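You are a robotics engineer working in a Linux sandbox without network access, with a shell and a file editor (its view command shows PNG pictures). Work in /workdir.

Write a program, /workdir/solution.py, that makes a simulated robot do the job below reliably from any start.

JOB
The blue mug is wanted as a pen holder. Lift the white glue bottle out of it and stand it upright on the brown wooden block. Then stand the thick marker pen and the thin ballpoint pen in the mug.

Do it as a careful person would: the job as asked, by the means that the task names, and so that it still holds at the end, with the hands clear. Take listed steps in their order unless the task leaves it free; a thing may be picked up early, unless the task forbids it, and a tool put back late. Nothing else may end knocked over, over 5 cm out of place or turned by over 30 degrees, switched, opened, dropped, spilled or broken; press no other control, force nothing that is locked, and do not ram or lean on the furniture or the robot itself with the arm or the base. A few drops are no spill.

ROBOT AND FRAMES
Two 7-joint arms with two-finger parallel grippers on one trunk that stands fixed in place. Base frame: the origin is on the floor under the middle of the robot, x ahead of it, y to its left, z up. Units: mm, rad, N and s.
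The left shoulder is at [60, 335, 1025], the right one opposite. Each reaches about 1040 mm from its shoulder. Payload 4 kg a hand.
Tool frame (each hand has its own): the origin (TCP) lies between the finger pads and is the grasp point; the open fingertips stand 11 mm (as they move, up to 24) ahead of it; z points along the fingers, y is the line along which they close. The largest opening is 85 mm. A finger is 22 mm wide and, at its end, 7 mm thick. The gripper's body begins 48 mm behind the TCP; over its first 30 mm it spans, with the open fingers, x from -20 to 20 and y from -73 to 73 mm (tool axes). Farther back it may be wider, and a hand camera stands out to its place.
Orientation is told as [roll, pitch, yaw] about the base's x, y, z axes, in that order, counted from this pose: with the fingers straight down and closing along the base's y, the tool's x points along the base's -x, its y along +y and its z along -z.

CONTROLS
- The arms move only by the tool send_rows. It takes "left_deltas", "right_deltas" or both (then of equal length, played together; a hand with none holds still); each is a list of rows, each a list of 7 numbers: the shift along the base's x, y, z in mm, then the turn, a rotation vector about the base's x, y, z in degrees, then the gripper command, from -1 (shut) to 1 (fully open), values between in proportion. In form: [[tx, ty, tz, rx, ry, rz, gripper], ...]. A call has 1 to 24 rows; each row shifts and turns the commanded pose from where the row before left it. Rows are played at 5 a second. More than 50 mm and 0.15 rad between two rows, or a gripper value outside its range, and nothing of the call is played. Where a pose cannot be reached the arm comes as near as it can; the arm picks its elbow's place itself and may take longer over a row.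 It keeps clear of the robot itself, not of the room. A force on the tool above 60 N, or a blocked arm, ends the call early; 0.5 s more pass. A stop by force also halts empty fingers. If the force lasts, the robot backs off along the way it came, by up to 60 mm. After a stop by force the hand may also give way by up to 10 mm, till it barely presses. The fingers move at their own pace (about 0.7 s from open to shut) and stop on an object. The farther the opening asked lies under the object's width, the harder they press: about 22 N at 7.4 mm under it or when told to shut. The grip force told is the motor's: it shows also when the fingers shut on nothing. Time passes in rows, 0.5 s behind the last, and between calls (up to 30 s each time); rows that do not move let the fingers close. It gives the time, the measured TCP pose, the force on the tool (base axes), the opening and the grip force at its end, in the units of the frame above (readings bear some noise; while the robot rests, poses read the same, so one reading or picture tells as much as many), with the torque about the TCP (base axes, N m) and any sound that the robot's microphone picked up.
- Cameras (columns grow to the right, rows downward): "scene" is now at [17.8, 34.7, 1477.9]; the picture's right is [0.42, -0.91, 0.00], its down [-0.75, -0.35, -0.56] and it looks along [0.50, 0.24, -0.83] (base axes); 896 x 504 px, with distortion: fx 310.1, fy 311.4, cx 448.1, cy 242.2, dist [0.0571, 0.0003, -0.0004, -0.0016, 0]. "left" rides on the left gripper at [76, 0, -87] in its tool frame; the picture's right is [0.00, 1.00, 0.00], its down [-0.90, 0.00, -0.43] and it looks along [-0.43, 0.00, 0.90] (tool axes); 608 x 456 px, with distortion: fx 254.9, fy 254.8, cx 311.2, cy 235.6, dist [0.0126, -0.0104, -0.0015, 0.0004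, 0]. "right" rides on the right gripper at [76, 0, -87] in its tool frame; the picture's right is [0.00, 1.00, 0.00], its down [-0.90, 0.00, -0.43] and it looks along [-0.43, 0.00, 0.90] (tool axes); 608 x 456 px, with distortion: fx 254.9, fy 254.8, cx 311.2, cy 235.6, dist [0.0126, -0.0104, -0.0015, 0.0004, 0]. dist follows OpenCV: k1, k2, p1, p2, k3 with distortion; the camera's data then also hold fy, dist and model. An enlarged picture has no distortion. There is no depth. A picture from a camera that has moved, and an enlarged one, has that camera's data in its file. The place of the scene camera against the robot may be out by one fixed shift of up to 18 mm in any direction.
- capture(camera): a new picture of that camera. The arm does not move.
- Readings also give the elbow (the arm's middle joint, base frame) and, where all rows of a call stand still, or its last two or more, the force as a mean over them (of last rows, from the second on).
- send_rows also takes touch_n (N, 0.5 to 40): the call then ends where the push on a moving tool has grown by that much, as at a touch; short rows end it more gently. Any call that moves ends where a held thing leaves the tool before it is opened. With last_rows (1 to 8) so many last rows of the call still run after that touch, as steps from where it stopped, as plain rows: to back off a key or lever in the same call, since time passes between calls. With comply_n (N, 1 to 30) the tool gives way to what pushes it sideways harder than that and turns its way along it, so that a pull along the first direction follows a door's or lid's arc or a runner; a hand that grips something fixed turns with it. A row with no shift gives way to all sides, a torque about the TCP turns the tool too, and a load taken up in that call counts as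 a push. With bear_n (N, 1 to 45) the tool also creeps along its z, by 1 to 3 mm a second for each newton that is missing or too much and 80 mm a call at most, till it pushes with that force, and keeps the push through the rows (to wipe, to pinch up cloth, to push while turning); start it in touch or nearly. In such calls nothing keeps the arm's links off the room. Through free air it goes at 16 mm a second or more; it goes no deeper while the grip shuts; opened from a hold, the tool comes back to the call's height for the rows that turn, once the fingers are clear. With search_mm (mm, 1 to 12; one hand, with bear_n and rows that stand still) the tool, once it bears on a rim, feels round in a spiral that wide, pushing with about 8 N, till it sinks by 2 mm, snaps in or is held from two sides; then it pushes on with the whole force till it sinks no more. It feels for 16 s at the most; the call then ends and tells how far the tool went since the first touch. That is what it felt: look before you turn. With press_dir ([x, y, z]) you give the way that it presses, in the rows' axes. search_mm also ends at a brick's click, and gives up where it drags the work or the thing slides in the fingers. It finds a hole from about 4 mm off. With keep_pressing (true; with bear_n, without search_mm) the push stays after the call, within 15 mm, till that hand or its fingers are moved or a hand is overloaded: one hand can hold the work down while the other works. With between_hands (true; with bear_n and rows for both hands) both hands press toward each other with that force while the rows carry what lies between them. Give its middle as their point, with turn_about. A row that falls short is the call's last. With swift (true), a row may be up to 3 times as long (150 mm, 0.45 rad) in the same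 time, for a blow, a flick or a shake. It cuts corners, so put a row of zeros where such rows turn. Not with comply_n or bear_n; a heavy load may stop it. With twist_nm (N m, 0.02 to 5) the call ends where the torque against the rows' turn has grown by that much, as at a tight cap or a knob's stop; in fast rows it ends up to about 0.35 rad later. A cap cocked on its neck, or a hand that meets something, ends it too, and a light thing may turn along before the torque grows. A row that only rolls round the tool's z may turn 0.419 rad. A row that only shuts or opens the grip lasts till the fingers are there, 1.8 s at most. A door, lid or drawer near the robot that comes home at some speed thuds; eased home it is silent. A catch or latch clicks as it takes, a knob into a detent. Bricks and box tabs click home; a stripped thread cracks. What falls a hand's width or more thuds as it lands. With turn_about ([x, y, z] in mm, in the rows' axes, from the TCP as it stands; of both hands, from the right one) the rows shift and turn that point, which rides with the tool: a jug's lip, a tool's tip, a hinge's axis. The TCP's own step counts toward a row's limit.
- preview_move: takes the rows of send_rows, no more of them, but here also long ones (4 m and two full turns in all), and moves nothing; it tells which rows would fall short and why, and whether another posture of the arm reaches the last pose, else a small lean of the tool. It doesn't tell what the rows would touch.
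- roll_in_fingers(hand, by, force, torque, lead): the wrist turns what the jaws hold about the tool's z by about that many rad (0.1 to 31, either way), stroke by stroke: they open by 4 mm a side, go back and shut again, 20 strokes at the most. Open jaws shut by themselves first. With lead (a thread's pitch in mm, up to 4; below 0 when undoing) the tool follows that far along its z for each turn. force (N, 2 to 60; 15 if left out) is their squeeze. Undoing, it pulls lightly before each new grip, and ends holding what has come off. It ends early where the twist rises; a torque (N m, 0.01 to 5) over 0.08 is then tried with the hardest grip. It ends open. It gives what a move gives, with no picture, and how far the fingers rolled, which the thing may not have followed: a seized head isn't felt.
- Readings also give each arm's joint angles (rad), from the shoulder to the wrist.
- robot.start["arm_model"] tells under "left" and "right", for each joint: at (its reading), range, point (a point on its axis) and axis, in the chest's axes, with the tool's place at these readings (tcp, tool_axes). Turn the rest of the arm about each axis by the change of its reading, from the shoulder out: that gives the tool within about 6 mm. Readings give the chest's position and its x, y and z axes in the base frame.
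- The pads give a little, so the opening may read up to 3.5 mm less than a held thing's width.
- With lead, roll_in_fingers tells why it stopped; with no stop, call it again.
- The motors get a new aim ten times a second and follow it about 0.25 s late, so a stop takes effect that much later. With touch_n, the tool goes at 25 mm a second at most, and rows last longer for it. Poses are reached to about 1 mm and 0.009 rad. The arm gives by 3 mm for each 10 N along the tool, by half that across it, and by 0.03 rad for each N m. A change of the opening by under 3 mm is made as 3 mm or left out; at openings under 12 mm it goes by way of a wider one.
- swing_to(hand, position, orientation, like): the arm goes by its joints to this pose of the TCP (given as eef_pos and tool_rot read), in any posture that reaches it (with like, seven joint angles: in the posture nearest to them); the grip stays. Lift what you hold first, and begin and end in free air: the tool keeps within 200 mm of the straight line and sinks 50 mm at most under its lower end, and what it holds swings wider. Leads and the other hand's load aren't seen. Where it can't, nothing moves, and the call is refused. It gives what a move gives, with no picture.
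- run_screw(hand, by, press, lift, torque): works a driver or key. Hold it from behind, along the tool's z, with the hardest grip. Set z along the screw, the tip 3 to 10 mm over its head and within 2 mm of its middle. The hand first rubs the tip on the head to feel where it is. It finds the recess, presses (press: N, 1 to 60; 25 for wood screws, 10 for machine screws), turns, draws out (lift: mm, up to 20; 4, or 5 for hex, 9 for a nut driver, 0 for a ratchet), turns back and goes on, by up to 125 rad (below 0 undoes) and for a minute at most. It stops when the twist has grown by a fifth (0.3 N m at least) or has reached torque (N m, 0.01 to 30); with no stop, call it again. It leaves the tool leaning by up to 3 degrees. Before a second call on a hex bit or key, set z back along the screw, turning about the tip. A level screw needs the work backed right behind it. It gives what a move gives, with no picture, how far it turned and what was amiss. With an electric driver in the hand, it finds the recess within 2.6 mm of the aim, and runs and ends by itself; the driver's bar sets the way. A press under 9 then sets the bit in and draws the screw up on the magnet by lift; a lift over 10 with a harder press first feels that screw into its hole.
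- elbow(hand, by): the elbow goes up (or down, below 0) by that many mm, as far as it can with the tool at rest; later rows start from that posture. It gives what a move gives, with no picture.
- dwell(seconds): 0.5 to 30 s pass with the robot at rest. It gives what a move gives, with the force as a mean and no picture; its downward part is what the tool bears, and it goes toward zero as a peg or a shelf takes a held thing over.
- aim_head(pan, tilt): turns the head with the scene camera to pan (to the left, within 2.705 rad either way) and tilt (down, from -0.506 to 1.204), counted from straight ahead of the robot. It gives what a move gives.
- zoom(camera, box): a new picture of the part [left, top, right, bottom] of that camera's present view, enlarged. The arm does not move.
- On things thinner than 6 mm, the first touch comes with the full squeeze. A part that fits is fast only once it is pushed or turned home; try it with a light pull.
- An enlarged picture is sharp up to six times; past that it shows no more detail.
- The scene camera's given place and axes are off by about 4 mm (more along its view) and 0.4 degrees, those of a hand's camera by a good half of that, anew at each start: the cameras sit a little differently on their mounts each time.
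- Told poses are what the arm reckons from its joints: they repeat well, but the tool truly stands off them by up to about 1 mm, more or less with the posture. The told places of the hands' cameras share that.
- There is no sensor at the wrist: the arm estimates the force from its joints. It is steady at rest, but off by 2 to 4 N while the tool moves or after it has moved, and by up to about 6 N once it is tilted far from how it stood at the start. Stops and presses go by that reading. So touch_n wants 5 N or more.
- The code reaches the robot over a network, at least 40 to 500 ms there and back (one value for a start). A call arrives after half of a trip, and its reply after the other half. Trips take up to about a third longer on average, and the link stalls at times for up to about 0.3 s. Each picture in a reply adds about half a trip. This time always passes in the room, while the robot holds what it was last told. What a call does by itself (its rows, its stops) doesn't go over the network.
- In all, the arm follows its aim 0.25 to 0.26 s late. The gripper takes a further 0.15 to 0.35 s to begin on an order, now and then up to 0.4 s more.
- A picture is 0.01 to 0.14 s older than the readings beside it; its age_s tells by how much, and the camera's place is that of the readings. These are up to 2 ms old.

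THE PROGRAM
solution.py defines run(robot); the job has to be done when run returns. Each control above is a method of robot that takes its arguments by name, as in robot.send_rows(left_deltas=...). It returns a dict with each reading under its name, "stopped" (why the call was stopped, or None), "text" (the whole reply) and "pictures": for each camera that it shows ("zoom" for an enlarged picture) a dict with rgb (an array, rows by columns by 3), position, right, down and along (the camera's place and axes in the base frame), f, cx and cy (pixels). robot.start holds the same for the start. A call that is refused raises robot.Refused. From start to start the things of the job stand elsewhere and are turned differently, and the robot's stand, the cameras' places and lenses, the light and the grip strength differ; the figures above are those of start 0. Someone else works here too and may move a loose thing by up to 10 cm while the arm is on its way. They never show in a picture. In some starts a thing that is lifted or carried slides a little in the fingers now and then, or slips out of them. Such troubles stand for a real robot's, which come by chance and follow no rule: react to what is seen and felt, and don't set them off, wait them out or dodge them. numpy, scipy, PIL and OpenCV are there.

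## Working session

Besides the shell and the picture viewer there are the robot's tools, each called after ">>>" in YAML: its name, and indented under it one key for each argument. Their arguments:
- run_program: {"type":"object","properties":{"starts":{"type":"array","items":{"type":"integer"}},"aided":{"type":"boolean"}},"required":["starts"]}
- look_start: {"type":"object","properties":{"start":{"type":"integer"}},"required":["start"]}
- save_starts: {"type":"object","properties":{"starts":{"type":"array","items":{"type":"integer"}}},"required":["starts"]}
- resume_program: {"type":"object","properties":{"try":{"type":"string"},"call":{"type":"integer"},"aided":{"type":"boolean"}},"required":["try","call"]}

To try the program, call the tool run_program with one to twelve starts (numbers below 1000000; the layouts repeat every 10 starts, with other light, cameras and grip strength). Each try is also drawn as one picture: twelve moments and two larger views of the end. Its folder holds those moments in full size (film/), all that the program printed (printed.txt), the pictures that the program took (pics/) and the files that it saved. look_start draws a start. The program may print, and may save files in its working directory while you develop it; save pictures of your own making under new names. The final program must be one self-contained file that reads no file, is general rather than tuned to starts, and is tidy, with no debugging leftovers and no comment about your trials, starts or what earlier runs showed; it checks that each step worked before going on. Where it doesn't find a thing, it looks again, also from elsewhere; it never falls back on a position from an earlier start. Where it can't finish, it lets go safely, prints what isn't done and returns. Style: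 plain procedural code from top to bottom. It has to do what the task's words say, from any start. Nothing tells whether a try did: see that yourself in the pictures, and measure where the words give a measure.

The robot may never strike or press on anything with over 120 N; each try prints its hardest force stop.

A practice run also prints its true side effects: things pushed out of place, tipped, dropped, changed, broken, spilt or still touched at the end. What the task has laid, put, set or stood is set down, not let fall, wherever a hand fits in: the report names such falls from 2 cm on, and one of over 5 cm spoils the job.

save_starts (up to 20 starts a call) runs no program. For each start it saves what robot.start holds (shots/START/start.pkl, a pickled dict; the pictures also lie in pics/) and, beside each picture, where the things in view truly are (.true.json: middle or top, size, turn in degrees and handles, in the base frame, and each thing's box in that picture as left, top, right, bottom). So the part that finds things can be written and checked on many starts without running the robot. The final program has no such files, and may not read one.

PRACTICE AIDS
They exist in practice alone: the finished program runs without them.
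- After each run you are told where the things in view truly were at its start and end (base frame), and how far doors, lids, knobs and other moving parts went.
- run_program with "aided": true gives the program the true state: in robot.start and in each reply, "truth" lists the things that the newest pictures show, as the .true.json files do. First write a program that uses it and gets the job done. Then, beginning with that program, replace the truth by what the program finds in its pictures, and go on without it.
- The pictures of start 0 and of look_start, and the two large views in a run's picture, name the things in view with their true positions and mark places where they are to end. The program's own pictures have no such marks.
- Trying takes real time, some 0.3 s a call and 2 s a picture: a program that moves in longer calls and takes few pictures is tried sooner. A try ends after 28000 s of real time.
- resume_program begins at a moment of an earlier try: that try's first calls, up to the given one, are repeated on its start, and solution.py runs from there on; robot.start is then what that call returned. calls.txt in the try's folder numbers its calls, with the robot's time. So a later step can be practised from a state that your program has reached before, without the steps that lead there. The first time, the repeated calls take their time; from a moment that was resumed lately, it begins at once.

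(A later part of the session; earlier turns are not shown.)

```bash
cd /workdir; cat dev/p2_vision.py
```

```text
# ---------------------------------------------------------------- pictures

def camera_pose(picture):
    axes = np.column_stack([picture[key] for key in ("right", "down", "along")])
    return frame(picture["position"], Rotation.from_matrix(axes).as_matrix())


def project(view, points):
    """Pixels and depths of points."""
    local = within(view.eye, points)
    depth = np.maximum(local[..., 2:], 1.0)
    return local[..., :2] * view.f / depth + view.centre, depth[..., 0]


def sample(view, image, points):
    """An image's values where points appear in a view; 0 outside of it."""
    pixels = np.rint(project(view, points)[0]).astype(int)
    inside = np.all((pixels >= 0) & (pixels < image.shape[1::-1]), axis=-1)
    values = np.zeros(inside.shape + image.shape[2:], image.dtype)
    values[inside] = image[pixels[inside][:, 1], pixels[inside][:, 0]]
    return values


def outline(pixels):
    """The convex outline of some pixels, in sixteenths of a pixel."""
    return cv2.convexHull(np.rint(np.clip(pixels, -2e4, 2e4) * 16).astype(np.int32))


def robot_mask(w, view):
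    """Where the robot's arms and hands show in a view."""
    mask = np.zeros(view.tone.shape[:2], np.uint8)
    ball = turned((-45, 35), (0, 60), (45, 35), sides=8)
    for hand in HANDS:
        tool = tool_frame(w, hand)
        parts = [carry(tool, corners) for corners, _ in hand_parts(w.read[hand + "_grip_width"])]
        if hand != view.camera:
            joints = [w.arms[hand].shoulder, np.array(w.read[hand + "_elbow"]), on_axis(tool, -w.arms[hand].hand)]
            parts += [np.vstack([ball + a, ball + b]) for a, b in zip(joints, joints[1:])]
        for corners in parts[:5] if hand == view.camera else parts:
            pixels, depth = project(view, corners)
            if depth.min() > 5:
                rim = 1.0 if hand == view.camera else 5.0
                cv2.fillConvexPoly(mask, outline(pixels), 1, shift=4)
                cv2.polylines(mask, [outline(pixels)], True, 1, int(1 + 2 * rim * view.f / depth.mean()), shift=4)
    return mask > 0


def bench_points(w, view):
    """Where each pixel's line of sight meets the plane of the bench."""
    pixels = np.dstack(np.indices(view.tone.shape[:2])[::-1])
    rays = np.dstack([(pixels - view.centre) / view.f, np.ones(pixels.shape[:2])]) @ view.eye[:3, :3].T
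    return view.eye[:3, 3] + rays * (w.table - view.eye[2, 3]) / np.minimum(rays[..., 2:], -0.01)


def ramp(value, threshold, width):
    return np.clip((value - threshold) / width, -1, 1)


def classify(w, view):
    """Rates each pixel from -1 to 1 for each colour, by how it differs from the bench's wood."""
    camera = w.cameras[view.camera]
    view.eye = view.told @ camera.error
    view.free = ~robot_mask(w, view)
    red, blue, light = np.moveaxis(view.tone - camera.wood, 2, 0)
    wood = -ramp(np.hypot(red, blue), 0.07, 0.02)
    bare = light[(wood > 0) & view.free]
    light = light - (np.median(bare) if bare.size > 0.1 * light.size else 0)
    teal = np.minimum(ramp(-red, 0.17, 0.07), -ramp(blue, 0.3, 0.07))
    grey = np.minimum.reduce([ramp(blue - red, 0.085, 0.04), -ramp(blue, 0.3, 0.07), -ramp(-red, 0.2, 0.05)])
    black = np.maximum(np.minimum(grey, ramp(-light, 0.25, 0.2)),
                       np.minimum(ramp(-light, 1.0, 0.2), -ramp(np.hypot(red, blue), 0.3, 0.07)))
    view.dull = np.dstack([np.minimum(grey, ramp(light, -0.3, 0.2)), black, np.maximum(grey, black), teal])
    if w.backdrop:
        # A dull colour tells nothing where the background has it too.
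        telling = sample(w.backdrop, w.backdrop.telling, bench_points(w, view))
        view.dull = np.where(telling, view.dull, np.minimum(view.dull, CHANCE))
    white, black, grey, teal = np.moveaxis(view.dull, 2, 0)
    purple = np.minimum(ramp(blue, 0.35, 0.15), ramp(red, 0.05, 0.08))
    view.colours = {
        "wood": wood, "teal": teal, "white": white, "black": black, "purple": purple, "any": np.zeros_like(wood),
        "blue": np.minimum(ramp(blue, 0.33, 0.15), ramp(-red, 0.1, 0.1)),
        "brown": np.minimum(ramp(red - blue, 0.2, 0.1), ramp(red, 0.07, 0.04)),
        "label": np.maximum(grey, purple),
        "teal or black": np.maximum(teal, black),
    }


def take_view(w, name, points=None):
    """A picture of one camera, enlarged to the given points if there are any."""
    camera = w.cameras[name]
    carrier = np.eye(4) if name == "scene" else tool_frame(w, name)
    limits = np.tile(camera.size, 2)
    window = limits * [0, 0, 1, 1]
    if points is not None:
        camera.eye = carrier @ camera.mount @ camera.error
        pixels = project(camera, points)[0]
        wanted = np.clip(np.r_[pixels.min(0), pixels.max(0)], 0, limits)
        if np.all(wanted[2:] - wanted[:2] > 40):
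            window = wanted
    picture = w.robot.zoom(camera=name, box=[int(edge) for edge in window])["pictures"]["zoom"]
    logs = np.log(cv2.GaussianBlur(picture["rgb"].astype(np.float32), (0, 0), 0.8) + 8)
    tone = np.dstack([logs[..., 0] - logs[..., 1], logs[..., 2] - logs[..., 1], logs.mean(2)])
    view = SimpleNamespace(camera=name, told=camera_pose(picture), tone=tone, f=picture["f"],
                           centre=np.array([picture["cx"], picture["cy"]]))
    camera.mount = np.linalg.inv(carrier) @ view.told
    classify(w, view)
    return view


# ---------------------------------------------------------------- fitting shapes to pictures

def paint(view, name, pose):
    """Draws a thing: part i as 1 + i, a band round it as 1 + i + the number of parts.

    Gives the drawing and the slice of the view that it covers."""
    projected = [project(view, carry(pose, corners)) for _, corners in PARTS[name]]
    depths = [depth.mean() for _, depth in projected]
    if min(depth.min() for _, depth in projected) < 15:
        return np.zeros((0, 0), np.uint8), np.s_[:0, :0]
    band = int(1 + 7 * view.f / np.mean(depths))
    pixels = np.vstack([pixels for pixels, _ in projected])
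    size = view.free.shape[::-1]
    low = np.clip(pixels.min(0) - band, 0, size).astype(int)
    high = np.clip(pixels.max(0) + band, 0, size).astype(int)
    drawing = np.zeros((high - low)[::-1], np.uint8)
    if drawing.size:
        outlines = [(int(i), outline(projected[i][0] - low)) for i in np.argsort(depths)[::-1]]
        for i, shape in outlines:
            cv2.polylines(drawing, [shape], True, 1 + i + len(outlines), band, shift=4)
        for i, shape in outlines:
            cv2.fillConvexPoly(drawing, shape, 1 + i, shift=4)
    return drawing, np.s_[low[1]:high[1], low[0]:high[0]]


def keep_backdrop(w, view):
    """Notes from a view where each dull colour stands out from what is behind the things."""
    view.telling = (cv2.dilate(view.dull, np.ones((5, 5), np.uint8)) <= CHANCE) | ~view.free[..., None]
    for name, pose in w.poses.items():
        drawing, window = paint(view, name, pose)
        view.telling[window][drawing > 0] = True
    w.backdrop = view


def evidence_for(w, name, views):
    """Per view: what each pixel scores under each number of a thing's drawing, and how much it counts.

    A pixel counts by its mm^2 but at most 1, so that coarse views count less. It does not count
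    where the robot covers it or another known thing accounts for it."""
    spot = carry(w.poses[name], middle(name)[None])[0] if name in w.poses else ZONE_MIDDLE
    evidence = []
    for view in views:
        taken = np.zeros(view.free.shape, np.uint8)
        for other in w.poses.keys() - {name}:
            drawing, window = paint(view, other, w.poses[other])
            for i, (colour, _) in enumerate(PARTS[other]):
                taken[window] |= (drawing == 1 + i) & (view.colours[colour][window] > 0)
        area = np.float32(min(np.linalg.norm(spot - view.eye[:3, 3]) / view.f, 1) ** 2)
        counts = area * (view.free & (cv2.dilate(taken, np.ones((3, 3), np.uint8)) == 0))
        inside = [WEIGHT.get(colour, 1) * (view.colours[colour] - CHANCE) * counts for colour, _ in PARTS[name]]
        scores = np.stack([np.zeros_like(inside[0])] + inside + [-np.maximum(score, 0) for score in inside])
        evidence.append((view, scores, counts, area))
    return evidence


def agreement(evidence, name, pose):
    """How much better than by chance the pictures agree with a thing in this pose, in mm^2."""
    total = 0.0
    for view, scores, _, _ in evidence:
        drawing, window = paint(view, name, pose)
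        total += np.take_along_axis(scores[(slice(None),) + window], drawing[None], 0).sum()
    return total


def judge(evidence, name, pose):
    """A pose with how much of the thing shows (1: one whole view), how well that matches, and both in one."""
    visible, whole = 1.0, 1.0
    weights = np.array([0] + [WEIGHT.get(colour, 1) for colour, _ in PARTS[name]] + [0] * len(PARTS[name]))
    for view, _, counts, area in evidence:
        drawing, window = paint(view, name, pose)
        visible += (weights[drawing] * counts[window]).sum()
        whole = max(whole, area * weights[drawing].sum())
    score = agreement(evidence, name, pose)
    shown = visible / whole if visible > 1 else 0
    return SimpleNamespace(pose=pose, shown=shown, match=CHANCE + score / visible, merit=score / whole)


def refine(evidence, name, pose_of, start, steps=(4, 2, 1, 0.5)):
    """Climbs from `start` to the numbers whose pose agrees best with the pictures."""
    best = np.array(start, float)
    top = agreement(evidence, name, pose_of(best))
    for step in steps:
        for _ in range(10):
            before = top
            for move in np.eye(len(best)) * step:
                for numbers in (best + move, best - move):
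                    score = agreement(evidence, name, pose_of(numbers))
                    if score > top:
                        best, top = numbers, score
                        break
            if top == before:
                break
    return judge(evidence, name, pose_of(best))


def refine_along(evidence, name, pose, pivot, shifts, turns, **options):
    """Refines a pose by shifts along some directions and turns about some axes through a pivot."""
    shifts, turns = np.reshape(shifts, (-1, 3)), np.reshape(turns, (-1, 3))

    def pose_of(numbers):
        return frame(numbers[:len(shifts)] @ shifts) @ turned_about(pivot, numbers[len(shifts):] @ turns / 60) @ pose

    return refine(evidence, name, pose_of, np.zeros(len(shifts) + len(turns)), **options)


# ---------------------------------------------------------------- finding the things

def support(w, name, places):
    """The height of what a thing rests on at these (x, y): bench, block or the mug's floor."""
    places = np.asarray(places)[..., :2]
    points = np.concatenate([places, np.full(places.shape[:-1] + (1,), w.table)], -1)
    height = points[..., 2].copy()
    if name in LENGTH and "block" in w.poses:
        height += BLOCK_HEIGHT * np.all(np.abs(within(w.poses["block"], points)[..., :2]) < (57, 32), axis=-1)
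    if name == "bottle" and "mug" in w.poses:
        height += MUG_FLOOR * (np.linalg.norm(places - w.poses["mug"][:2, 3], axis=-1) < 25)
    return height


def resting_pose(w, name, lying, numbers):
    """The pose(s) of a thing at rest, from (x, y) of its key part and its turn as an arc at 60 mm."""
    numbers = np.asarray(numbers, float)
    turn = Rotation.from_rotvec(numbers[..., 2:] / 60 * UP).as_matrix()
    height = support(w, name, numbers) + (LYING_HEIGHT[name] if lying else middle(name)[2])
    if lying:
        turn = turn @ np.array([[0, 0, 1], [1, 0, 0], [0, 1, 0]])
    return frame(np.concatenate([numbers[..., :2], height[..., None]], -1) - turn @ middle(name), turn)


def leaning_pose(w, name, flipped, numbers):
    """The pose of a pen in the mug, from (x, y) of its foot and of where it passes the rim."""
    room = MUG_BORE - LYING_HEIGHT[name] + 1
    low, high = (spot * min(1.0, room / max(np.linalg.norm(spot), 1e-6)) for spot in np.reshape(numbers, (2, 2)))
    axis = unit(np.r_[high - low, MUG_HEIGHT - MUG_FLOOR - LYING_HEIGHT[name] / 2])
    foot = w.poses["mug"][:3, 3] + np.r_[low, MUG_FLOOR + LYING_HEIGHT[name] * np.hypot(*axis[:2])]
    if flipped:
        foot, axis = foot + LENGTH[name] * axis, -axis
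    side = unit(np.cross([0, 1, 0], axis))
    return frame(foot, np.column_stack([side, np.cross(axis, side), axis]))


def zone_grid(step):
    xs, ys = np.arange(*ZONE_X, step), np.arange(*ZONE_Y, step)
    return np.stack(np.meshgrid(xs, ys, indexing="ij"), -1).astype(float)


def votes_for(evidence, number, points):
    """What points score, in all views together, under one number of a drawing."""
    return sum(sample(view, scores[number], points) / area for view, scores, _, area in evidence)


def resting_guesses(w, evidence, name, lying, count):
    """The likeliest places of a thing at rest anywhere in the zone, as (votes, numbers)."""
    places = zone_grid(3 if name == "ballpoint" else 6).reshape(-1, 2)
    height = support(w, name, places) + (LYING_HEIGHT[name] if lying else middle(name)[2])
    votes = votes_for(evidence, 1 + KEY_PART[name], np.c_[places, height])
    places = places[votes > max(0, 0.3 * votes.max())]
    if not len(places):
        return []
    arcs = np.linspace(0, 120 * np.pi, 36 if lying else 8, endpoint=False)
    numbers = np.c_[np.repeat(places, len(arcs), 0), np.tile(arcs, len(places))]
    poses = resting_pose(w, name, lying, numbers)
    votes = np.zeros(len(numbers))
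    for i, (_, corners) in enumerate(PARTS[name]):
        centre, half = corners.mean(0), np.ptp(corners, axis=0) / 2
        probes = {1 + i: centre + 0.6 * np.diag(half)[np.argmax(half)] * [[-1], [0], [1]]}
        if name in PENS:
            probes[1 + i + len(PARTS[name])] = centre + [[half[0] + 8, 0, 0], [-half[0] - 8, 0, 0]]
        for number, points in probes.items():
            votes += votes_for(evidence, number, carry(poses, points)).sum(1)
    guesses = []
    while len(guesses) < count and votes.max() > 0:
        best = numbers[np.argmax(votes)]
        guesses.append((votes.max(), best))
        alike = np.cos((numbers[:, 2] - best[2]) / 60) > 0.5
        votes[alike & (np.linalg.norm(numbers[:, :2] - best[:2], axis=1) < 40)] = 0
    return guesses


def resting_fits(w, evidence, name):
    fits = []
    for lying in {"mug": [False], "block": [False], "bottle": [False, True]}.get(name, [True]):
        for _, guess in resting_guesses(w, evidence, name, lying, 3):
            fits.append(refine(evidence, name, lambda numbers: resting_pose(w, name, lying, numbers), guess, COARSE))
    if name == "mug":
        fits = [settle(evidence, name, best_turn(evidence, name, fit.pose, fit.pose[:3, 3], UP)) for fit in fits]
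    return fits


def best_turn(evidence, name, pose, pivot, axis):
    """The best of a thing's poses all round an axis."""
    turns = [turned_about(pivot, angle * axis) @ pose for angle in np.arange(0, 2 * np.pi, np.pi / 12)]
    return max(turns, key=lambda option: agreement(evidence, name, option))


def leaning_fits(w, evidence, name):
    spots = [np.zeros(2)] + list(turned((0, 24), sides=6)[:, :2])
    starts = [np.r_[low, high] for low in spots for high in turned((0, 28), sides=14)[:, :2]]
    fits = []
    for flipped in (False, True):
        def pose_of(numbers):
            return leaning_pose(w, name, flipped, numbers)
        ranked = sorted(starts, key=lambda numbers: -agreement(evidence, name, pose_of(numbers)))
        fits += [refine(evidence, name, pose_of, start) for start in ranked[:2]]
    return fits


def convincing(fit):
    return fit.merit > 0.04 and fit.shown > 0.25


def settle(evidence, name, pose):
    """Refines the pose of a thing at rest by sliding and turning it on what it rests on."""
    return refine_along(evidence, name, pose, carry(pose, middle(name)[None])[0], np.eye(3)[:2], UP)


def likeliest(name, expected, fits):
    """The best fit, given that a thing is more likely to be near where it is expected."""
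    return max(fits, key=lambda fit: fit.merit - min(0.008 * displacement(name, expected, fit.pose), 0.25))


def find(w, name, views):
    """Searches the pictures for a thing that is not in a hand, and notes its pose if it shows."""
    evidence = evidence_for(w, name, views)
    fits = [judge(evidence, name, w.poses[name]), settle(evidence, name, w.poses[name])] if name in w.poses else []
    if not (fits and fits[1].match > 0.6 and fits[1].shown > 1 and is_level(fits[1].pose)):
        fits += resting_fits(w, evidence, name)
        if name in PENS and "mug" in w.poses:
            fits += leaning_fits(w, evidence, name)
    if not fits:
        return False
    if name in w.poses and fits[0].merit > -0.05:
        # Unless its place shows empty, a likeness elsewhere must not move a thing.
        fits = [fit for fit in fits if displacement(name, w.poses[name], fit.pose) < 70]
    best = max(fits, key=lambda fit: fit.merit)
    if name in LENGTH and best.shown > 1.5 and best.match < 0.5:
        askew = refine_along(evidence, name, best.pose, on_axis(best.pose, LENGTH[name] / 2), np.eye(3), np.eye(3))
        if askew.match > best.match + 0.2:
            fits.append(askew)
    best = likeliest(name, w.poses.get(name, best.pose), fits)
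    if convincing(best):
        w.poses[name] = best.pose
    return convincing(best)


def find_held(w, views):
    """Finds how the held thing sits in the fingers, if it has plainly slid or swung between them."""
    name, tool = w.held.name, tool_frame(w, w.held.hand)
    evidence = evidence_for(w, name, views)
    pads, axes = on_axis(tool, 15), tool[:3, :3].T
    pose = w.poses[name]
    fits = [judge(evidence, name, pose), refine_along(evidence, name, pose, pads, axes, axes[1])]
    if fits[0].match < CHANCE:
        fits.append(refine_along(evidence, name, best_turn(evidence, name, pose, pads, axes[1]), pads, axes, axes[1]))
    best = likeliest(name, pose, fits)
    if convincing(best) and best.match > fits[0].match + 0.08:
        w.poses[name], w.held.grip = best.pose, np.linalg.inv(tool) @ best.pose


def in_mug(w, name, pose):
    """Whether a thing in this pose reaches well down into the mug."""
    if "mug" not in w.poses:
        return False
    ends = within(w.poses["mug"], carry(pose, np.array([[0, 0, 0], [0, 0, LENGTH[name]]], float)))
    foot, top = ends[np.argsort(ends[:, 2])]
    return np.hypot(*foot[:2]) < MUG_BORE and foot[2] < 0.6 * MUG_HEIGHT and top[2] > 0.9 * MUG_HEIGHT


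def is_level(pose):
    """Whether a thing stands upright or lies flat."""
    return abs(pose[2, 2]) > 0.9999 or abs(pose[2, 2]) < 0.01


def align_cameras(w, views, names):
    """Corrects the cameras' mounts and the bench's height, so that all views agree on these things.

    What earlier pictures told is kept as w.belief: its numbers, and a matrix of their weights."""
    centres = [carry(w.poses[name], middle(name)[None])[0] - w.table * UP for name in names]
    rays = []
    for i, name in enumerate(names):
        for evidence in evidence_for(w, name, views):
            view = evidence[0]
            fit = refine_along([evidence], name, w.poses[name], centres[i], view.eye[:3, :2].T, [], steps=COARSE)
            ray = within(view.eye, carry(fit.pose, middle(name)[None])[0])
            if fit.match > 0.4 and fit.shown > 0.6:
                rays.append((i, view, unit(ray) / (1 + ray[2] / view.f)))

    def unpack(numbers):
        errors = numbers[:18].reshape(3, 6)
        mounts = frame(errors[:, :3], Rotation.from_rotvec(errors[:, 3:], degrees=True).as_matrix())
        return dict(zip(CAMERAS, mounts)), np.c_[numbers[19:].reshape(-1, 2), np.full(len(names), numbers[18])]

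    def misses(numbers):
        errors, shifts = unpack(numbers)
        off = [np.cross(within(view.told @ errors[view.camera], centres[i] + shifts[i]), ray) for i, view, ray in rays]
        return np.concatenate([weights @ (numbers[:19] - believed), numbers[19:] / 50] + off)

    believed, weights = w.belief
    found = least_squares(misses, np.r_[believed, np.zeros(2 * len(names))], loss="soft_l1", f_scale=2)
    spread = np.linalg.inv(found.jac.T @ found.jac)[:19, :19]
    w.belief = found.x[:19], np.linalg.cholesky(np.linalg.inv(spread)).T
    errors, shifts = unpack(found.x)
    slides = dict(zip(names, shifts[:, :2]))
    for name in w.poses:
        w.poses[name] = frame(np.r_[slides.get(name, (0, 0)), found.x[18] - w.table]) @ w.poses[name]
    w.table = found.x[18]
    for view in views:
        w.cameras[view.camera].error = errors[view.camera]
        classify(w, view)


def find_bench(w, views):
    """Finds the mug, and by it the bench's height and the colour of the wood in each camera."""
    evidence = evidence_for(w, "mug", views)
    options = []
    for w.table in np.arange(550.0, 1000.0, 12.0):
        for _, guess in resting_guesses(w, evidence, "mug", False, 1):
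            options.append(judge(evidence, "mug", resting_pose(w, "mug", False, guess)))
    if not options:
        return False
    pose = max(options, key=lambda fit: fit.merit).pose
    fit = refine_along(evidence, "mug", pose, pose[:3, 3], np.eye(3), UP, steps=COARSE)
    if fit.match < 0.1:
        return False
    w.poses["mug"], w.table = fit.pose, fit.pose[2, 3]
    around = fit.pose[:3, 3] + turned(*[(0, radius) for radius in range(70, 200, 10)], sides=60)
    for view in views:
        tones = sample(view, view.tone, around)[sample(view, view.free, around)]
        if len(tones) > 50:
            w.cameras[view.camera].wood = np.median(tones, axis=0)
        classify(w, view)
    doubts = ([10] * 3 + [0.35] * 3) + ([2] * 3 + [0.25] * 3) * 2 + [50]
    w.belief = np.r_[np.zeros(18), w.table], np.diag(1 / np.array(doubts))
    align_cameras(w, views, ["mug"])
    del w.poses["mug"]
    return find(w, "mug", views)


def map_clutter(w, views):
    """Notes where the bench begins and how far each spot of it is from anything that covers the wood."""
    step = 5
    places = zone_grid(step)
    points = np.dstack([places, np.full(places.shape[:2], w.table)])
    bare = np.any([sample(view, (view.colours["wood"] > 0) & view.free, points) for view in views], axis=0)
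    bare = cv2.morphologyEx(bare.astype(np.uint8), cv2.MORPH_OPEN, np.ones((3, 3), np.uint8)) > 0
    w.front = places[np.argmax(bare.mean(1) > 0.5 * bare.mean(1).max()), 0, 0]
    covered = ~bare & (places[..., 0] > w.front + 2 * step)
    for name, pose in w.poses.items():
        covered &= gap_to(name, pose, points) > 30
    covered = cv2.morphologyEx(covered.astype(np.uint8), cv2.MORPH_OPEN, np.ones((7, 7), np.uint8))
    w.clutter = step * (cv2.distanceTransform(1 - covered, cv2.DIST_L2, 3)
                        - cv2.distanceTransform(covered, cv2.DIST_L2, 3))
```

```bash
cd /workdir; cat dev/p3_motion.py
```

```text
# ---------------------------------------------------------------- moving a hand

def tool_frames(poses):
    angles = np.reshape(poses[..., 3:], (-1, 3)) * [1, 1, -1]
    turns = Rotation.from_euler("ZXY", angles, degrees=True).as_matrix() * [1, -1, -1]
    return frame(poses[..., :3], turns.reshape(poses.shape[:-1] + (3, 3)))


def tool_frame(w, hand):
    turn = Rotation.from_euler("xyz", w.read[hand + "_tool_rot"]).as_matrix()
    return frame(w.read[hand + "_eef_pos"], turn * [-1, 1, -1])


def tool_pose(w, hand):
    tool = tool_frame(w, hand)
    heading, roll, dip = Rotation.from_matrix(tool[:3, :3] * [1, -1, -1]).as_euler("ZXY", degrees=True)
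    return np.r_[tool[:3, 3], nearest_turn(heading, w.arms[hand].heading), roll, -dip]


def mirrored(hand, pose):
    return np.array(pose, float) * (1 if hand == "left" else np.array([1, -1, 1, -1, -1, 1]))


def shifted(poses, shift):
    return poses + np.concatenate([shift, np.zeros_like(shift)], -1)


def apart(a, b):
    """The way between tool poses, with a degree counted as 4.5 mm."""
    return np.maximum(np.linalg.norm((a - b)[..., :3], axis=-1), 4.5 * np.linalg.norm((a - b)[..., 3:], axis=-1))


def spaced(waypoints, pace, most=1000):
    """Poses at even steps along the lines between waypoints."""
    waypoints = np.array(waypoints)
    way = np.r_[0, np.cumsum(apart(waypoints[1:], waypoints[:-1]))]
    stations = np.linspace(0, way[-1], 1 + min(most, 1 + int(way[-1] / pace)))
    return np.column_stack([np.interp(stations, way, column) for column in waypoints.T])


def rows_for(w, hand, poses):
    """The rows that lead a hand from where it is through these poses."""
    tools = np.concatenate([tool_frame(w, hand)[None], tool_frames(poses)])
    turns = Rotation.from_matrix(tools[1:, :3, :3] @ np.swapaxes(tools[:-1, :3, :3], 1, 2))
    grip = np.full(len(poses), 2 * w.arms[hand].opening / OPEN - 1)
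    return {hand + "_deltas": np.c_[np.diff(tools[:, :3, 3], axis=0), turns.as_rotvec(degrees=True), grip].tolist()}


def can_follow(w, hand, waypoints):
    poses = spaced([tool_pose(w, hand), *waypoints], 30, most=24)[1:]
    try:
        return "every row is in reach" in w.robot.preview_move(**rows_for(w, hand, poses))["text"]
    except w.robot.Refused:
        return False


def follow(w, hand, waypoints, pace, **options):
    """Moves a hand through waypoints at `pace` mm a row; tells whether it got to the last one."""
    path = spaced([tool_pose(w, hand), *waypoints], pace)[1:]
    for first in range(0, len(path), 24):
        poses = path[first:first + 24]
        w.read = w.robot.send_rows(**rows_for(w, hand, poses), **options)
        w.arms[hand].heading = tool_pose(w, hand)[3]
        if w.read["stopped"] or apart(tool_pose(w, hand), poses[-1]) > 12:
            return False
    return True


def set_opening(w, hand, opening):
    """Opens or shuts the fingers, and tells how wide they stand then."""
    w.arms[hand].opening = opening
    w.read = w.robot.send_rows(**{hand + "_deltas": [[0, 0, 0, 0, 0, 0, 2 * opening / OPEN - 1]]})
    return w.read[hand + "_grip_width"]


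def holding(w):
    """Whether a hand still holds a thing; one that has left the fingers is forgotten."""
    if w.held and w.read[w.held.hand + "_grip_width"] < 3:
        print(f"The {w.held.name} has left the fingers.")
        del w.poses[w.held.name]
        w.held = None
    return w.held is not None


# ---------------------------------------------------------------- reach and room

def wrist_offset(w, hand, poses):
    """From the shoulder to the wrist."""
    return on_axis(tool_frames(poses), -w.arms[hand].hand) - w.arms[hand].shoulder


def in_reach(w, hand, poses):
    """The poses, drawn level toward the shoulder or pushed from it as far as the arm needs."""
    offset = wrist_offset(w, hand, poses)
    out = np.linalg.norm(offset[..., :2], axis=-1, keepdims=True)
    least, most = (np.sqrt(np.maximum(reach ** 2 - offset[..., 2:] ** 2, 200 ** 2)) for reach in (330, 700))
    return shifted(poses, offset * [1, 1, 0] * (np.clip(out, least, most) / out - 1))


def strain(w, hand, poses):
    """What it costs that the arm, elbow up, stretches, twists and bends its wrist so far.

    The fingers are to hang below the line of the forearm: above it the wrist would flip over."""
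    arm, offset = w.arms[hand], wrist_offset(w, hand, poses)
    reach = np.linalg.norm(offset, axis=-1)
    cosine = np.clip((arm.fore ** 2 + reach ** 2 - arm.upper ** 2) / (2 * arm.fore * reach), -1, 1)
    rise = np.arcsin(offset[..., 2] / reach) - np.arccos(cosine)
    fingers = tool_frames(poses)[..., :3, 2]
    out, up = (fingers * unit(offset * [1, 1, 0])).sum(-1), fingers[..., 2]
    bend = np.degrees(np.arccos(np.clip(out * np.cos(rise) + up * np.sin(rise), -1, 1)))
    hang = out * np.sin(rise) - up * np.cos(rise)
    shares = np.minimum(np.abs([(reach - 510) / 208, (poses[..., 3] - bearing(offset)) / 160, bend / 114]), 2)
    return (0.3 * shares ** 2 + TOO_COSTLY * shares ** 30).sum(0) + 20 * np.maximum(0.25 - hang, 0) ** 2


def tightness(room):
    """What it costs to have only so many mm of room."""
    return 8 * np.exp(-room / 3.5)


def crowding(w, points, rooms, ignored):
    """What it costs that points (by plan, pose and point) come near the things and the clutter."""
    cells = np.clip((points[..., :2] - (ZONE_X[0], ZONE_Y[0])) / 5, 0, np.array(w.clutter.shape) - 1).astype(int)
    clutter = np.maximum(w.clutter[cells[..., 0], cells[..., 1]], points[..., 2] - w.table - CLUTTER_HEIGHT) - rooms
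    cost = 2.5 * np.clip((20 - clutter.min((1, 2))) / 40, 0, 1)
    for name in w.poses.keys() - ignored:
        cost += tightness((gap_to(name, w.poses[name], points, far=25.0) - rooms).min((1, 2)))
    return cost


def hand_cost(w, hand, paths, opening, ignored=frozenset()):
    """What it costs to take a hand along each of these paths."""
    points, rooms, fingers = hand_skin(opening)
    points = carry(tool_frames(paths), points)
    other_hand = on_axis(tool_frame(w, HANDS[hand == "left"]), -60)
    return (strain(w, hand, paths).max(1) + crowding(w, points, rooms, ignored)
            + tightness((points[..., 2] - w.table - rooms)[..., ~fingers].min((1, 2)))
            + tightness(np.linalg.norm(points - other_hand, axis=-1).min((1, 2)) - 120))


def shaft(w, hand, poses, heights):
    """The way straight up from each pose, as far as the arm's reach allows."""
    return in_reach(w, hand, shifted(poses[..., None, :], np.outer(heights, UP)))


def route(w, hand, goal):
    """A way that rises, crosses over all that is under it, and ends above the goal."""
    start = tool_pose(w, hand)
    load = hand_skin(w.arms[hand].opening)[0]
    if w.held:
        load = np.vstack([load, carry(w.held.grip, thing_skin(w.held.name))])
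    crossing = in_reach(w, hand, spaced([start, goal], 20))
    for _ in range(3):
        points = carry(tool_frames(crossing), load)
        ground = np.full(points.shape[:2], w.table + CLUTTER_HEIGHT)
        for name in w.poses.keys() - {w.held and w.held.name}:
            corners = carry(w.poses[name], np.vstack([part for _, part in PARTS[name]]))
            margin = 35 if w.held else 110
            under = (points[..., :2] > corners.min(0)[:2] - margin) & (points[..., :2] < corners.max(0)[:2] + margin)
            ground = np.where(under.all(-1), np.maximum(ground, corners[:, 2].max()), ground)
        lowest = points[..., 2].min(1)
        level = (lowest + (ground - points[..., 2]).max(1)).max() + HEADROOM
        crossing = in_reach(w, hand, shifted(crossing, np.outer(np.maximum(level - lowest, 0), UP)))
    return [*shaft(w, hand, start, np.arange(20, crossing[0, 2] - start[2], 20)), *crossing]


def park(w, hand):
    """Takes an empty hand back to its post."""
    post = mirrored(hand, POST)
    for _ in range(3):
        if apart(tool_pose(w, hand), post) > 12:
            follow(w, hand, [*route(w, hand, post), post], 30)
    if w.arms[hand].opening < OPEN:
        set_opening(w, hand, OPEN)
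        w.read = w.robot.elbow(hand=hand, by=200)


# ---------------------------------------------------------------- planning grips and placings

def grip_choices(w, name, hand):
    """The ways to take a thing, each with the tool's pose, the opening and what speaks against it."""
    pose = w.poses[name]
    ahead = bearing(pose[:3, 3] - w.arms[hand].shoulder)
    choices = []
    if name == "bottle" and pose[2, 2] > 0.8:
        for turn, tilt in itertools.product(range(-60, 61, 15), (20, 30, 40, 50, 60)):
            choices.append(SimpleNamespace(
                key=(hand, turn, tilt), lying=False, station=CAP_HEIGHT, spot=on_axis(pose, CAP_HEIGHT),
                pad=(-8, 0, fingertip(CAP_WIDTH)), angles=(ahead + turn, 0, tilt), upright=tilt,
                width=CAP_WIDTH, opening=70, cost=(turn / 45) ** 2 + ((tilt - 40) / 40) ** 2))
    else:
        # A lying thing is taken by the pads' corners near one end, so that it can be raised on the other.
        ends, skews = ((1, -1), (0, -15, 15, -30, 30)) if name in PENS else ((1,), (0,))
        width = LYING_WIDTH[name]
        for end, slant, skew, spare in itertools.product(ends, (10, 20, 30, 36, 42), skews, (20, 12)):
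            outward = end * pose[:3, 2]
            station = LENGTH[name] / 2 + end * (LENGTH[name] / 2 - GRIP_INSET[name])
            spot = on_axis(pose, station) - (LYING_HEIGHT[name] - 1) * UP
            choices.append(SimpleNamespace(
                key=(hand, end, slant, skew, spare), lying=True, station=station,
                spot=np.r_[spot[:2], max(spot[2], w.table + 1)], pad=(11, 0, fingertip(width)),
                angles=(nearest_turn(bearing(outward) + skew, ahead), 0, np.degrees(np.arcsin(outward[2])) - slant),
                upright=90 - slant, width=width, opening=min(OPEN, round(width + spare + abs(skew) / 5)),
                cost=((slant - 36) / 30) ** 2 + abs(skew) / 25 + (name == "ballpoint" and end == 1)))
    over_target = on_axis(w.poses[TARGET[name]], 140)
    for choice in choices:
        turn = tool_frames(np.r_[0, 0, 0, choice.angles])[:3, :3]
        choice.hand, choice.goal = hand, np.r_[choice.spot - turn @ choice.pad, choice.angles]
        placing = np.r_[over_target, bearing(over_target - w.arms[hand].shoulder), 0, choice.upright - 10 * (name in PENS)]
        choice.cost += min(strain(w, hand, placing), 4)
    return choices


def as_held(w, name, plan, tool):
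    """A thing as it will sit in the tool once the jaws have centred it."""
    local = np.linalg.inv(tool) @ w.poses[name]
    axis = unit(local[:3, 2] * [1, 0, 1])
    turn = Rotation.align_vectors([axis], [local[:3, 2]])[0].as_matrix()
    grip = frame(on_axis(local, plan.station) * [1, 0, 1] - plan.station * axis, turn @ local[:3, :3])
    foot = LENGTH[name] if name in PENS and plan.station < LENGTH[name] / 2 else 0
    return SimpleNamespace(name=name, hand=plan.hand, grip=grip, foot=foot, width=plan.width)


def grips(w, name, previous):
    """Yields the plans for taking a thing from which it can be brought to its target, best first."""
    plans = [plan for hand in ([previous.hand] if previous else HANDS) for plan in grip_choices(w, name, hand)]
    for plan in plans:
        path = shaft(w, plan.hand, plan.goal, (20, 45, 70, 100, 130, 165, 200))
        plan.near = path[1 if plan.lying else 2]
        if not plan.lying:
            path[:5] = shifted(plan.goal, np.outer((20, 45, 70, 100, 130), UP))
        plan.cost += hand_cost(w, plan.hand, np.vstack([plan.goal, path])[None], plan.opening)[0]
    keep = previous and previous.key
    for plan in sorted(plans, key=lambda plan: plan.cost - (plan.key == keep))[:12]:
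        held = as_held(w, name, plan, tool_frames(plan.goal))
        if plan.cost < TOO_COSTLY and (plan.key == keep or placings(w, held, TARGET[name], None)):
            yield plan


def placings(w, held, target, previous):
    """Plans for setting a held thing down on the block, in the mug or on the bench, best first.

    A plan is searched as six numbers: the hand's turn from the heading of its arm, its roll, the
    thing's lean away from the hand, the (x, y) of its foot from the middle, and the gap under it."""
    name, hand = held.name, held.hand
    if target == "mug":
        spot, lean = on_axis(w.poses["mug"], MUG_FLOOR), 10
        low, high = np.array([(-60, -18, -18, -25, -25, -4), (60, 18, 22, 25, 25, 10)])
    elif target == "block":
        spot, lean = on_axis(w.poses["block"], BLOCK_HEIGHT), 0
        low, high = np.array([(-60, 0, 0, 0, 0, 0), (60, 0, 0, 0, 0, 0)])
    else:
        spot, lean = np.array([w.front + 180, 0, w.table]), 90 if name in PENS else 0
        low, high = np.array([(-150, 0, 0.6 * lean, -80, -250, 0), (150, 0, lean, 80, 250, 0)])
    foot = on_axis(held.grip, held.foot)
    down = unit(foot - on_axis(held.grip, LENGTH[name] / 2))
    upright = np.degrees(np.arctan2(-down[0], down[2]))
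    opening = min(OPEN, round(held.width + (12 if name in PENS else 26)))
    load = carry(held.grip, thing_skin(name))
    lowest = np.vstack([load, hand_parts(held.width)[0][0], hand_parts(held.width)[1][0]])

    def rate(numbers):
        feet = spot + np.c_[numbers[:, 3:5], np.zeros(len(numbers))]
        heading = bearing(feet - w.arms[hand].shoulder) + numbers[:, 0]
        goals = np.c_[np.zeros_like(feet), heading, numbers[:, 1], upright - numbers[:, 2]]
        turns = tool_frames(goals)[:, :3, :3]
        goals[:, :2] = (feet - turns @ foot)[:, :2]
        goals[:, 2] = spot[2] + numbers[:, 5] - (turns[:, 2] @ lowest.T).min(1)
        out = -turns @ down if target == "mug" else np.tile(UP, (len(goals), 1))
        depth = (MUG_HEIGHT - MUG_FLOOR if target == "mug" else 10) + HEADROOM - numbers[:, 5:]
        paths = np.stack([shifted(goals, share * depth * out / out[:, 2:]) for share in (0, 0.5, 1)], 1)
        clear = shifted(goals, 55 * unit(UP - turns[:, :, 2]))
        risk = (hand_cost(w, hand, np.concatenate([paths, clear[:, None]], 1), opening, {name})
                + crowding(w, carry(tool_frames(paths), load), 0, {name, "block"} if target == "block" else {name}))
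        cost = risk + (((numbers[:, :3] - (0, 0, lean)) / (60 if target else 200, 25, 25)) ** 2).sum(1)
        if target == "mug":
            # A pen is to lean outward a little, close to the rim that it will rest on, and to touch the floor.
            at_rim = numbers[:, 3:5] + (MUG_HEIGHT - MUG_FLOOR) * out[:, :2] / out[:, 2:]
            cost += (((MUG_BORE - LYING_HEIGHT[name] - 9 - np.linalg.norm(at_rim, axis=1)) / 7) ** 2
                     + (((numbers[:, 3:5] - 0.3 * at_rim) / 12) ** 2).sum(1) + ((numbers[:, 5] + 4) / 16) ** 2)
        if target == "block":
            cost += 1.5 * (turns @ held.grip[:3, 0] @ w.poses["block"][:3, 1]) ** 2
        return [SimpleNamespace(hand=hand, opening=0, release=opening, numbers=numbers[i], gap=numbers[i, 5],
                                goal=goals[i], near=paths[i, 2], clear=clear[i], cost=cost[i], risk=risk[i])
                for i in range(len(numbers))]

    dice = np.random.default_rng(0)
    plans = rate(dice.uniform(low, high, (240 if target != "block" else 40, 6)))
    for spread in (0.15, 0.08, 0.04):
        best = np.repeat([plan.numbers for plan in sorted(plans, key=lambda plan: plan.cost)[:8]], 10, 0)
        plans += rate(np.clip(dice.normal(best, spread * (high - low)), low, high))
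    if previous:
        plans += rate(previous.numbers[None])
        plans[-1].cost -= 0.7
    varied = []
    for plan in sorted(plans, key=lambda plan: plan.cost):
        if plan.risk < TOO_COSTLY and all(abs(plan.goal[3] - other.goal[3]) > 12 for other in varied):
            varied.append(plan)
    return varied
```

```bash
cd /workdir; cat dev/p4_task.py
```

```text
# ---------------------------------------------------------------- looking

def look(w, margin=110):
    """Finds the things anew, within some margin of where they were; gives the names of those that showed."""
    if holding(w):
        w.poses[w.held.name] = tool_frame(w, w.held.hand) @ w.held.grip
    zone = box(ZONE_X, ZONE_Y, (w.table, w.table + 150))
    around = np.vstack([on_axis(pose, LENGTH.get(name, 0) / 2) + turned((-40, margin), (100, 60), sides=8)
                        for name, pose in w.poses.items()])
    w.views = [take_view(w, name, zone if name == "scene" else around) for name in CAMERAS]
    loose = [name for name in PARTS if not (w.held and name == w.held.name)]
    known = [name for name in loose if name in w.poses or find(w, name, w.views)]
    align_cameras(w, w.views, [name for name in known if is_level(w.poses[name])])
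    if w.held:
        w.poses[w.held.name] = tool_frame(w, w.held.hand) @ w.held.grip
        if not in_mug(w, w.held.name, w.poses[w.held.name]):
            find_held(w, w.views)
    return {name for name in loose if find(w, name, w.views)}


def from_elsewhere(w):
    """Yields with both hands at their posts, then with each of them at each of its lookouts."""
    yield
    for lookout in LOOKOUTS:
        for hand in HANDS:
            follow(w, hand, [in_reach(w, hand, mirrored(hand, lookout))], 30)
            try:
                yield
            finally:
                follow(w, hand, [mirrored(hand, POST)], 30)


def survey(w):
    """Looks the bench over, from more places if need be; gives the names of the things that showed."""
    for hand in HANDS:
        park(w, hand)
    seen = look(w, 110 if len(w.poses) == len(PARTS) else 250)
    map_clutter(w, w.views)
    if len(seen) == len(PARTS) and not w.backdrop:
        keep_backdrop(w, w.views[0])
    if len(seen) < len(PARTS):
        for _ in from_elsewhere(w):
            seen |= look(w, 350)
            if len(seen) == len(PARTS):
                break
    return seen


def is_done(w, name):
    """Whether a thing stands where the job wants it."""
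    pose = w.poses[name]
    if name in PENS:
        return in_mug(w, name, pose)
    foot = within(w.poses["block"], pose[:3, 3])
    return pose[2, 2] > 0.99 and abs(foot[0]) < 30 and abs(foot[1]) < 17


# ---------------------------------------------------------------- taking and setting down

def close_in(w, needed, planner):
    """Brings a hand by stages to where its last step begins, looking and planning anew after each."""
    plan, was_holding = None, holding(w)
    for _ in range(8):
        previous, plan = plan, None
        for option in planner(previous):
            hand, here = option.hand, tool_pose(w, option.hand)
            w.arms[hand].opening = option.opening
            if apart(here, option.near) < 20:
                return option
            way_down = shaft(w, hand, option.near, np.arange(0, 300, 10))
            if apart(way_down, here).min() < 30:
                way = list(way_down[apart(way_down, here).argmin()::-1])
            else:
                way = route(w, hand, option.near)
                if apart(way[-1], option.near) < 40:
                    way.append(option.near)
            if can_follow(w, hand, [*way, option.near, option.goal]):
                plan = option
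                break
        if plan is None:
            return None
        follow(w, hand, way, 20 if w.held else 30)
        if holding(w) != was_holding or not (needed <= look(w) or needed <= look(w, 350)):
            return None
    return None


def lower(w, plan, beyond=0):
    """Goes the last step of a plan, feeling for a touch; gives how far above the goal it ended."""
    way = unit((plan.goal - plan.near)[:3])
    if follow(w, plan.hand, [plan.near], 8) and follow(w, plan.hand, [shifted(plan.goal, -12 * way)], 4, touch_n=8):
        follow(w, plan.hand, [shifted(plan.goal, beyond * way)], 1, touch_n=6)
    return (tool_pose(w, plan.hand) - plan.goal)[2]


def take(w, name):
    """Grips a thing and lifts it clear; tells whether the hand holds it."""
    plan = close_in(w, {name}, lambda previous: grips(w, name, previous))
    if plan is None:
        return False
    hand = plan.hand
    if plan.lying:
        # The fingertips feel for the bench, then rise by what they will advance in shutting.
        advance = (fingertip(plan.width) - fingertip(plan.opening)) * np.cos(np.radians(plan.goal[5]))
        height = lower(w, plan, beyond=advance + 6) + advance + 1.4
        arrived = height < 4.5
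        if arrived:
            follow(w, hand, [shifted(plan.goal, (height if w.read["stopped"] else 0) * UP)], 2)
    else:
        arrived = lower(w, plan) < 3
    if not arrived or abs(set_opening(w, hand, 0) - plan.width) > 4.5:
        set_opening(w, hand, plan.opening)
        follow(w, hand, [plan.near], 8)
        return False
    w.held = as_held(w, name, plan, tool_frame(w, hand))
    lift = MUG_HEIGHT - MUG_FLOOR + HEADROOM if in_mug(w, name, w.poses[name]) else 70
    follow(w, hand, shaft(w, hand, tool_pose(w, hand), np.linspace(10, lift, 6)), 8)
    if holding(w):
        look(w)
    return holding(w)


def let_go(w, opening, clear):
    hand, name = w.held.hand, w.held.name
    w.poses[name], w.held = tool_frame(w, hand) @ w.held.grip, None
    set_opening(w, hand, opening)
    follow(w, hand, [clear], 6)


def set_down(w, target):
    """Sets the held thing down on or in its target (None: on the bench) and lets go once it is there."""
    for _ in range(4):
        plan = holding(w) and close_in(w, {target} - {None}, lambda previous: placings(w, w.held, target, previous))
        if not plan:
            return
        aimed_at = target and w.poses[target][:3, 3]
        gap = lower(w, plan, beyond=0 if target == "mug" else 20) + plan.gap
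        borne = gap < 16 and (target == "mug" or w.read["stopped"])
        if not holding(w):
            return
        if borne and target:
            borne = (target in look(w) and np.linalg.norm(w.poses[target][:3, 3] - aimed_at) < 10
                     and is_done(w, w.held.name))
        if borne:
            let_go(w, plan.release, plan.clear + tool_pose(w, plan.hand) - plan.goal)
            return
        follow(w, plan.hand, [plan.near], 8)
        look(w)


def put_aside(w):
    """Gets rid of a held thing gently: on a free spot of the bench, else on what is right under it."""
    set_down(w, None)
    if holding(w):
        hand, here = w.held.hand, tool_pose(w, w.held.hand)
        follow(w, hand, [shifted(here, (w.table - here[2]) * UP)], 2, touch_n=6)
        if holding(w):
            let_go(w, min(OPEN, w.held.width + 20), here)


# ---------------------------------------------------------------- the job

def set_up(robot):
    """All that the program knows at the start."""
    start = robot.start
    w = SimpleNamespace(robot=robot, read=start, arms={}, cameras={}, poses={}, backdrop=None, held=None)
    chest = frame(start["chest position"], np.transpose(start["chest axes"]))
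    for hand in HANDS:
        model = start["arm_model"][hand]
        shoulder, elbow, wrist, tcp = carry(chest, np.array(model["point"][1::2] + [model["tcp"]]))
        upper, fore, length = np.linalg.norm([elbow - shoulder, wrist - elbow, tcp - wrist], axis=1)
        heading = bearing(wrist - shoulder) + np.degrees(model["axis"][6][2] * model["at"][6])
        w.arms[hand] = SimpleNamespace(shoulder=shoulder, upper=upper, fore=fore, hand=length,
                                       heading=heading, opening=OPEN)
    for name, picture in start["pictures"].items():
        w.cameras[name] = SimpleNamespace(
            size=np.array(picture["rgb"].shape[1::-1]), f=picture["f"], centre=np.array([picture["cx"], picture["cy"]]),
            error=np.eye(4), wood=np.float32([0.03, -0.12, 5]))
    return w


def run(robot):
    w = set_up(robot)
    robot.aim_head(pan=0.0, tilt=0.78)
    for hand in HANDS:
        follow(w, hand, [mirrored(hand, POST)], 30)
    if not any(find_bench(w, [take_view(w, name) for name in CAMERAS]) for _ in from_elsewhere(w)):
        print("Not done: the mug is not to be seen, so nothing was moved.")
        return

    tries = dict.fromkeys(TARGET, 0)
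    while True:
        seen = survey(w)
        left = [name for name, target in TARGET.items() if not ({name, target} <= seen and is_done(w, name))]
        if not left:
            print("Done: the glue bottle stands on the block, and both pens stand in the mug.")
            return
        name = left[0]
        if tries[name] == 6 or not {name, TARGET[name]} <= seen:
            print("Not done:", ", ".join(f"the {name} to the {TARGET[name]}" for name in left))
            return
        tries[name] += 1
        if take(w, name):
            set_down(w, TARGET[name])
        if holding(w):
            put_aside(w)
```

```bash
cd /workdir; cat dev/sh.sh; cat dev/ev.sh; cat dev/pt.py; ls runs runs/013; tail -12 runs/013/*53*/printed.txt | cut -c1-260
```

```text
#!/bin/bash
# usage: sh.sh dir from to  (line range)
sed -n "$2,$3p" runs/$1/printed.txt | sed -e 's/, /,/g' -e 's/stopped in row \([0-9]*\) ([a-z]* hand): the force on the tool changed.*/touch \1/' -e 's/ F\[[^]]*\]//' -e 's/ cpu[0-9.]*//' -e 's/ | /|/g' | grep -v 'grip foot' | cut -c1-230
#!/bin/bash
# events of runs: plans, stops, moved things
for r in "$@"; do echo "== $r"; python - runs/$r/printed.txt <<'PY'
import sys,re
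last=None
for l in open(sys.argv[1]):
    l=l.rstrip().replace(', ',',')
    if l.startswith('LOOK'):
        n=l.split()[0]; out=[]
        for p in l.split(' | ')[1:]:
            m=re.search(r' d\[(.*?)\]',p); err=max(abs(int(x)) for x in m.group(1).split(',')) if m else 0
            if err>7 or 'NONE' in p or ('@' in p and 'held' not in p and n!='LOOK1'): out.append(p)
        if out: print(n,' | '.join(out)[:200])
    elif l.startswith('  plan'):
        k=re.sub(r' cpu.*','',l); key=k[k.index(']')+1:]
        if key!=last: print(k)
        last=key
    elif l.startswith('   t'):
        if 'STOP' in l and not ' touch ' in l and 'changed' not in l or ('STOP' in l and '-v' in sys.argv): print(re.sub(r' F\[.*?\]','',l)[:160])
        elif 'STOP' in l: print(re.sub(r' F\[.*?\]','',l).split(' STOP')[0],'touch')
    elif l.startswith('   elbow'):
        q=eval(l[l.index('['):l.index(']')+1])
        if q[5]<0.5 or q[1]>0.5: print(l)
    elif l.startswith('   grip') or l.startswith('BENCH') or l.startswith('CLOSE_IN'): pass
    else: print(l[:150])
PY
done
import pickle,glob,time,sys,json
exec(open('dev/clean.py').read())
np.set_printoptions(precision=0,suppress=True,linewidth=200)
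NM={'mug':'mug','bottle':'glue bottle','block':'burnishing block','marker':'marker pen','ballpoint':'ballpoint pen'}
def world(s):
    T={}
    for f in glob.glob(f'shots/{s}/pics/*.true.json')+glob.glob(f'shots/1{s}/pics/*.true.json'):
        T.update({t['name']:t for t in json.load(open(f))['things']})
    w=set_up(SimpleNamespace(start=pickle.load(open(f'shots/{s}/start.pkl','rb'))))
    w.table=765.; w.front=T['mug']['centre'][0]-230; w.clutter=np.full(zone_grid(5).shape[:2],200.)
    for h in HANDS: put(w,h,mirrored(h,POST))
    for n in PARTS:
        t=T[NM[n]]; c=np.array(t['centre'][:2])+([0,18] if n=='mug' else 0)
        w.poses[n]=resting_pose(w,n,n in PENS,[*c,np.radians(t['yaw'])*60])
        if n in PENS: w.poses[n][:2,3]+=c-on_axis(w.poses[n],LENGTH[n]/2)[:2]
    return w
def put(w,h,p):
    T=tool_frames(p); w.read[h+'_eef_pos']=T[:3,3]; w.read[h+'_tool_rot']=Rotation.from_matrix(T[:3,:3]*[-1,1,-1]).as_euler('xyz'); w.arms[h].heading=p[3]
def rooms(w,h,pose,op,ign):
    p,r,_=hand_skin(op); p=carry(tool_frames(pose),p)
    return {n[:3]:round(float((gap_to(n,w.poses[n],p)-r).min())) for n in w.poses if n!=ign and (gap_to(n,w.poses[n],p)-r).min()<20}
if __name__=='__main__':
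  for s in range(10):
    w=world(s); print('layout',s)
    for n in TARGET:
        t0=time.time(); g=next(grips(w,n,None),None); t1=time.time()
        if g is None: print('  NO GRIP',n); continue
        h=g.hand; w.arms[h].opening=g.opening; r1=route(w,h,g.near); t2=time.time()
        a=f'  {n[:4]} {g.key} c{g.cost:.1f} {g.goal} {rooms(w,h,g.goal,g.opening,None)} far{r1[-1][:3]}'
        put(w,h,g.goal); w.held=as_held(w,n,g,tool_frames(g.goal)); w.arms[h].opening=0
        p=placings(w,w.held,TARGET[n],None)[0]; t3=time.time(); r2=route(w,h,p.near)
        P=tool_frames(p.goal)@w.held.grip
        print(a,f'\n       -> c{p.cost:.1f} {p.numbers} {rooms(w,h,p.goal,p.release,n)} own',{k[:3]:round(float(gap_to(k,w.poses[k],carry(P,thing_skin(n))).min())) for k in ('mug','marker') if k!=n},f'over{r2[-1][2]-p.near[2]:.0f} t{t1-t0:.1f} {t2-t1:.1f} {t3-t2:.1f}')
        if n=='bottle': w.poses[n]=frame(8*UP)@P
        else:
            d=unit((on_axis(P,LENGTH[n]-w.held.foot)-on_axis(P,w.held.foot))[:2]); w.poses[n]=leaning_pose(w,n,w.held.foot>0,np.r_[-20*d,30*d])
        w.held=None; put(w,h,mirrored(h,POST))
runs:
002_start0
003_start0
004_start0
005_start0
006_start0
007_start0
008_start0
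009_start22
010_start20
010_start21
010_start23
010_start24
010_start25
010_start26
010_start27
010_start28
010_start29
010_start30
010_start31
010_start33
011_start40
012_start40
012_start41
012_start43
013_start50
013_start53
013_start55
013_start59ls: cannot access 'runs/013': No such file or directory
tail: cannot open 'runs/013/*53*/printed.txt' for reading: No such file or directory
```

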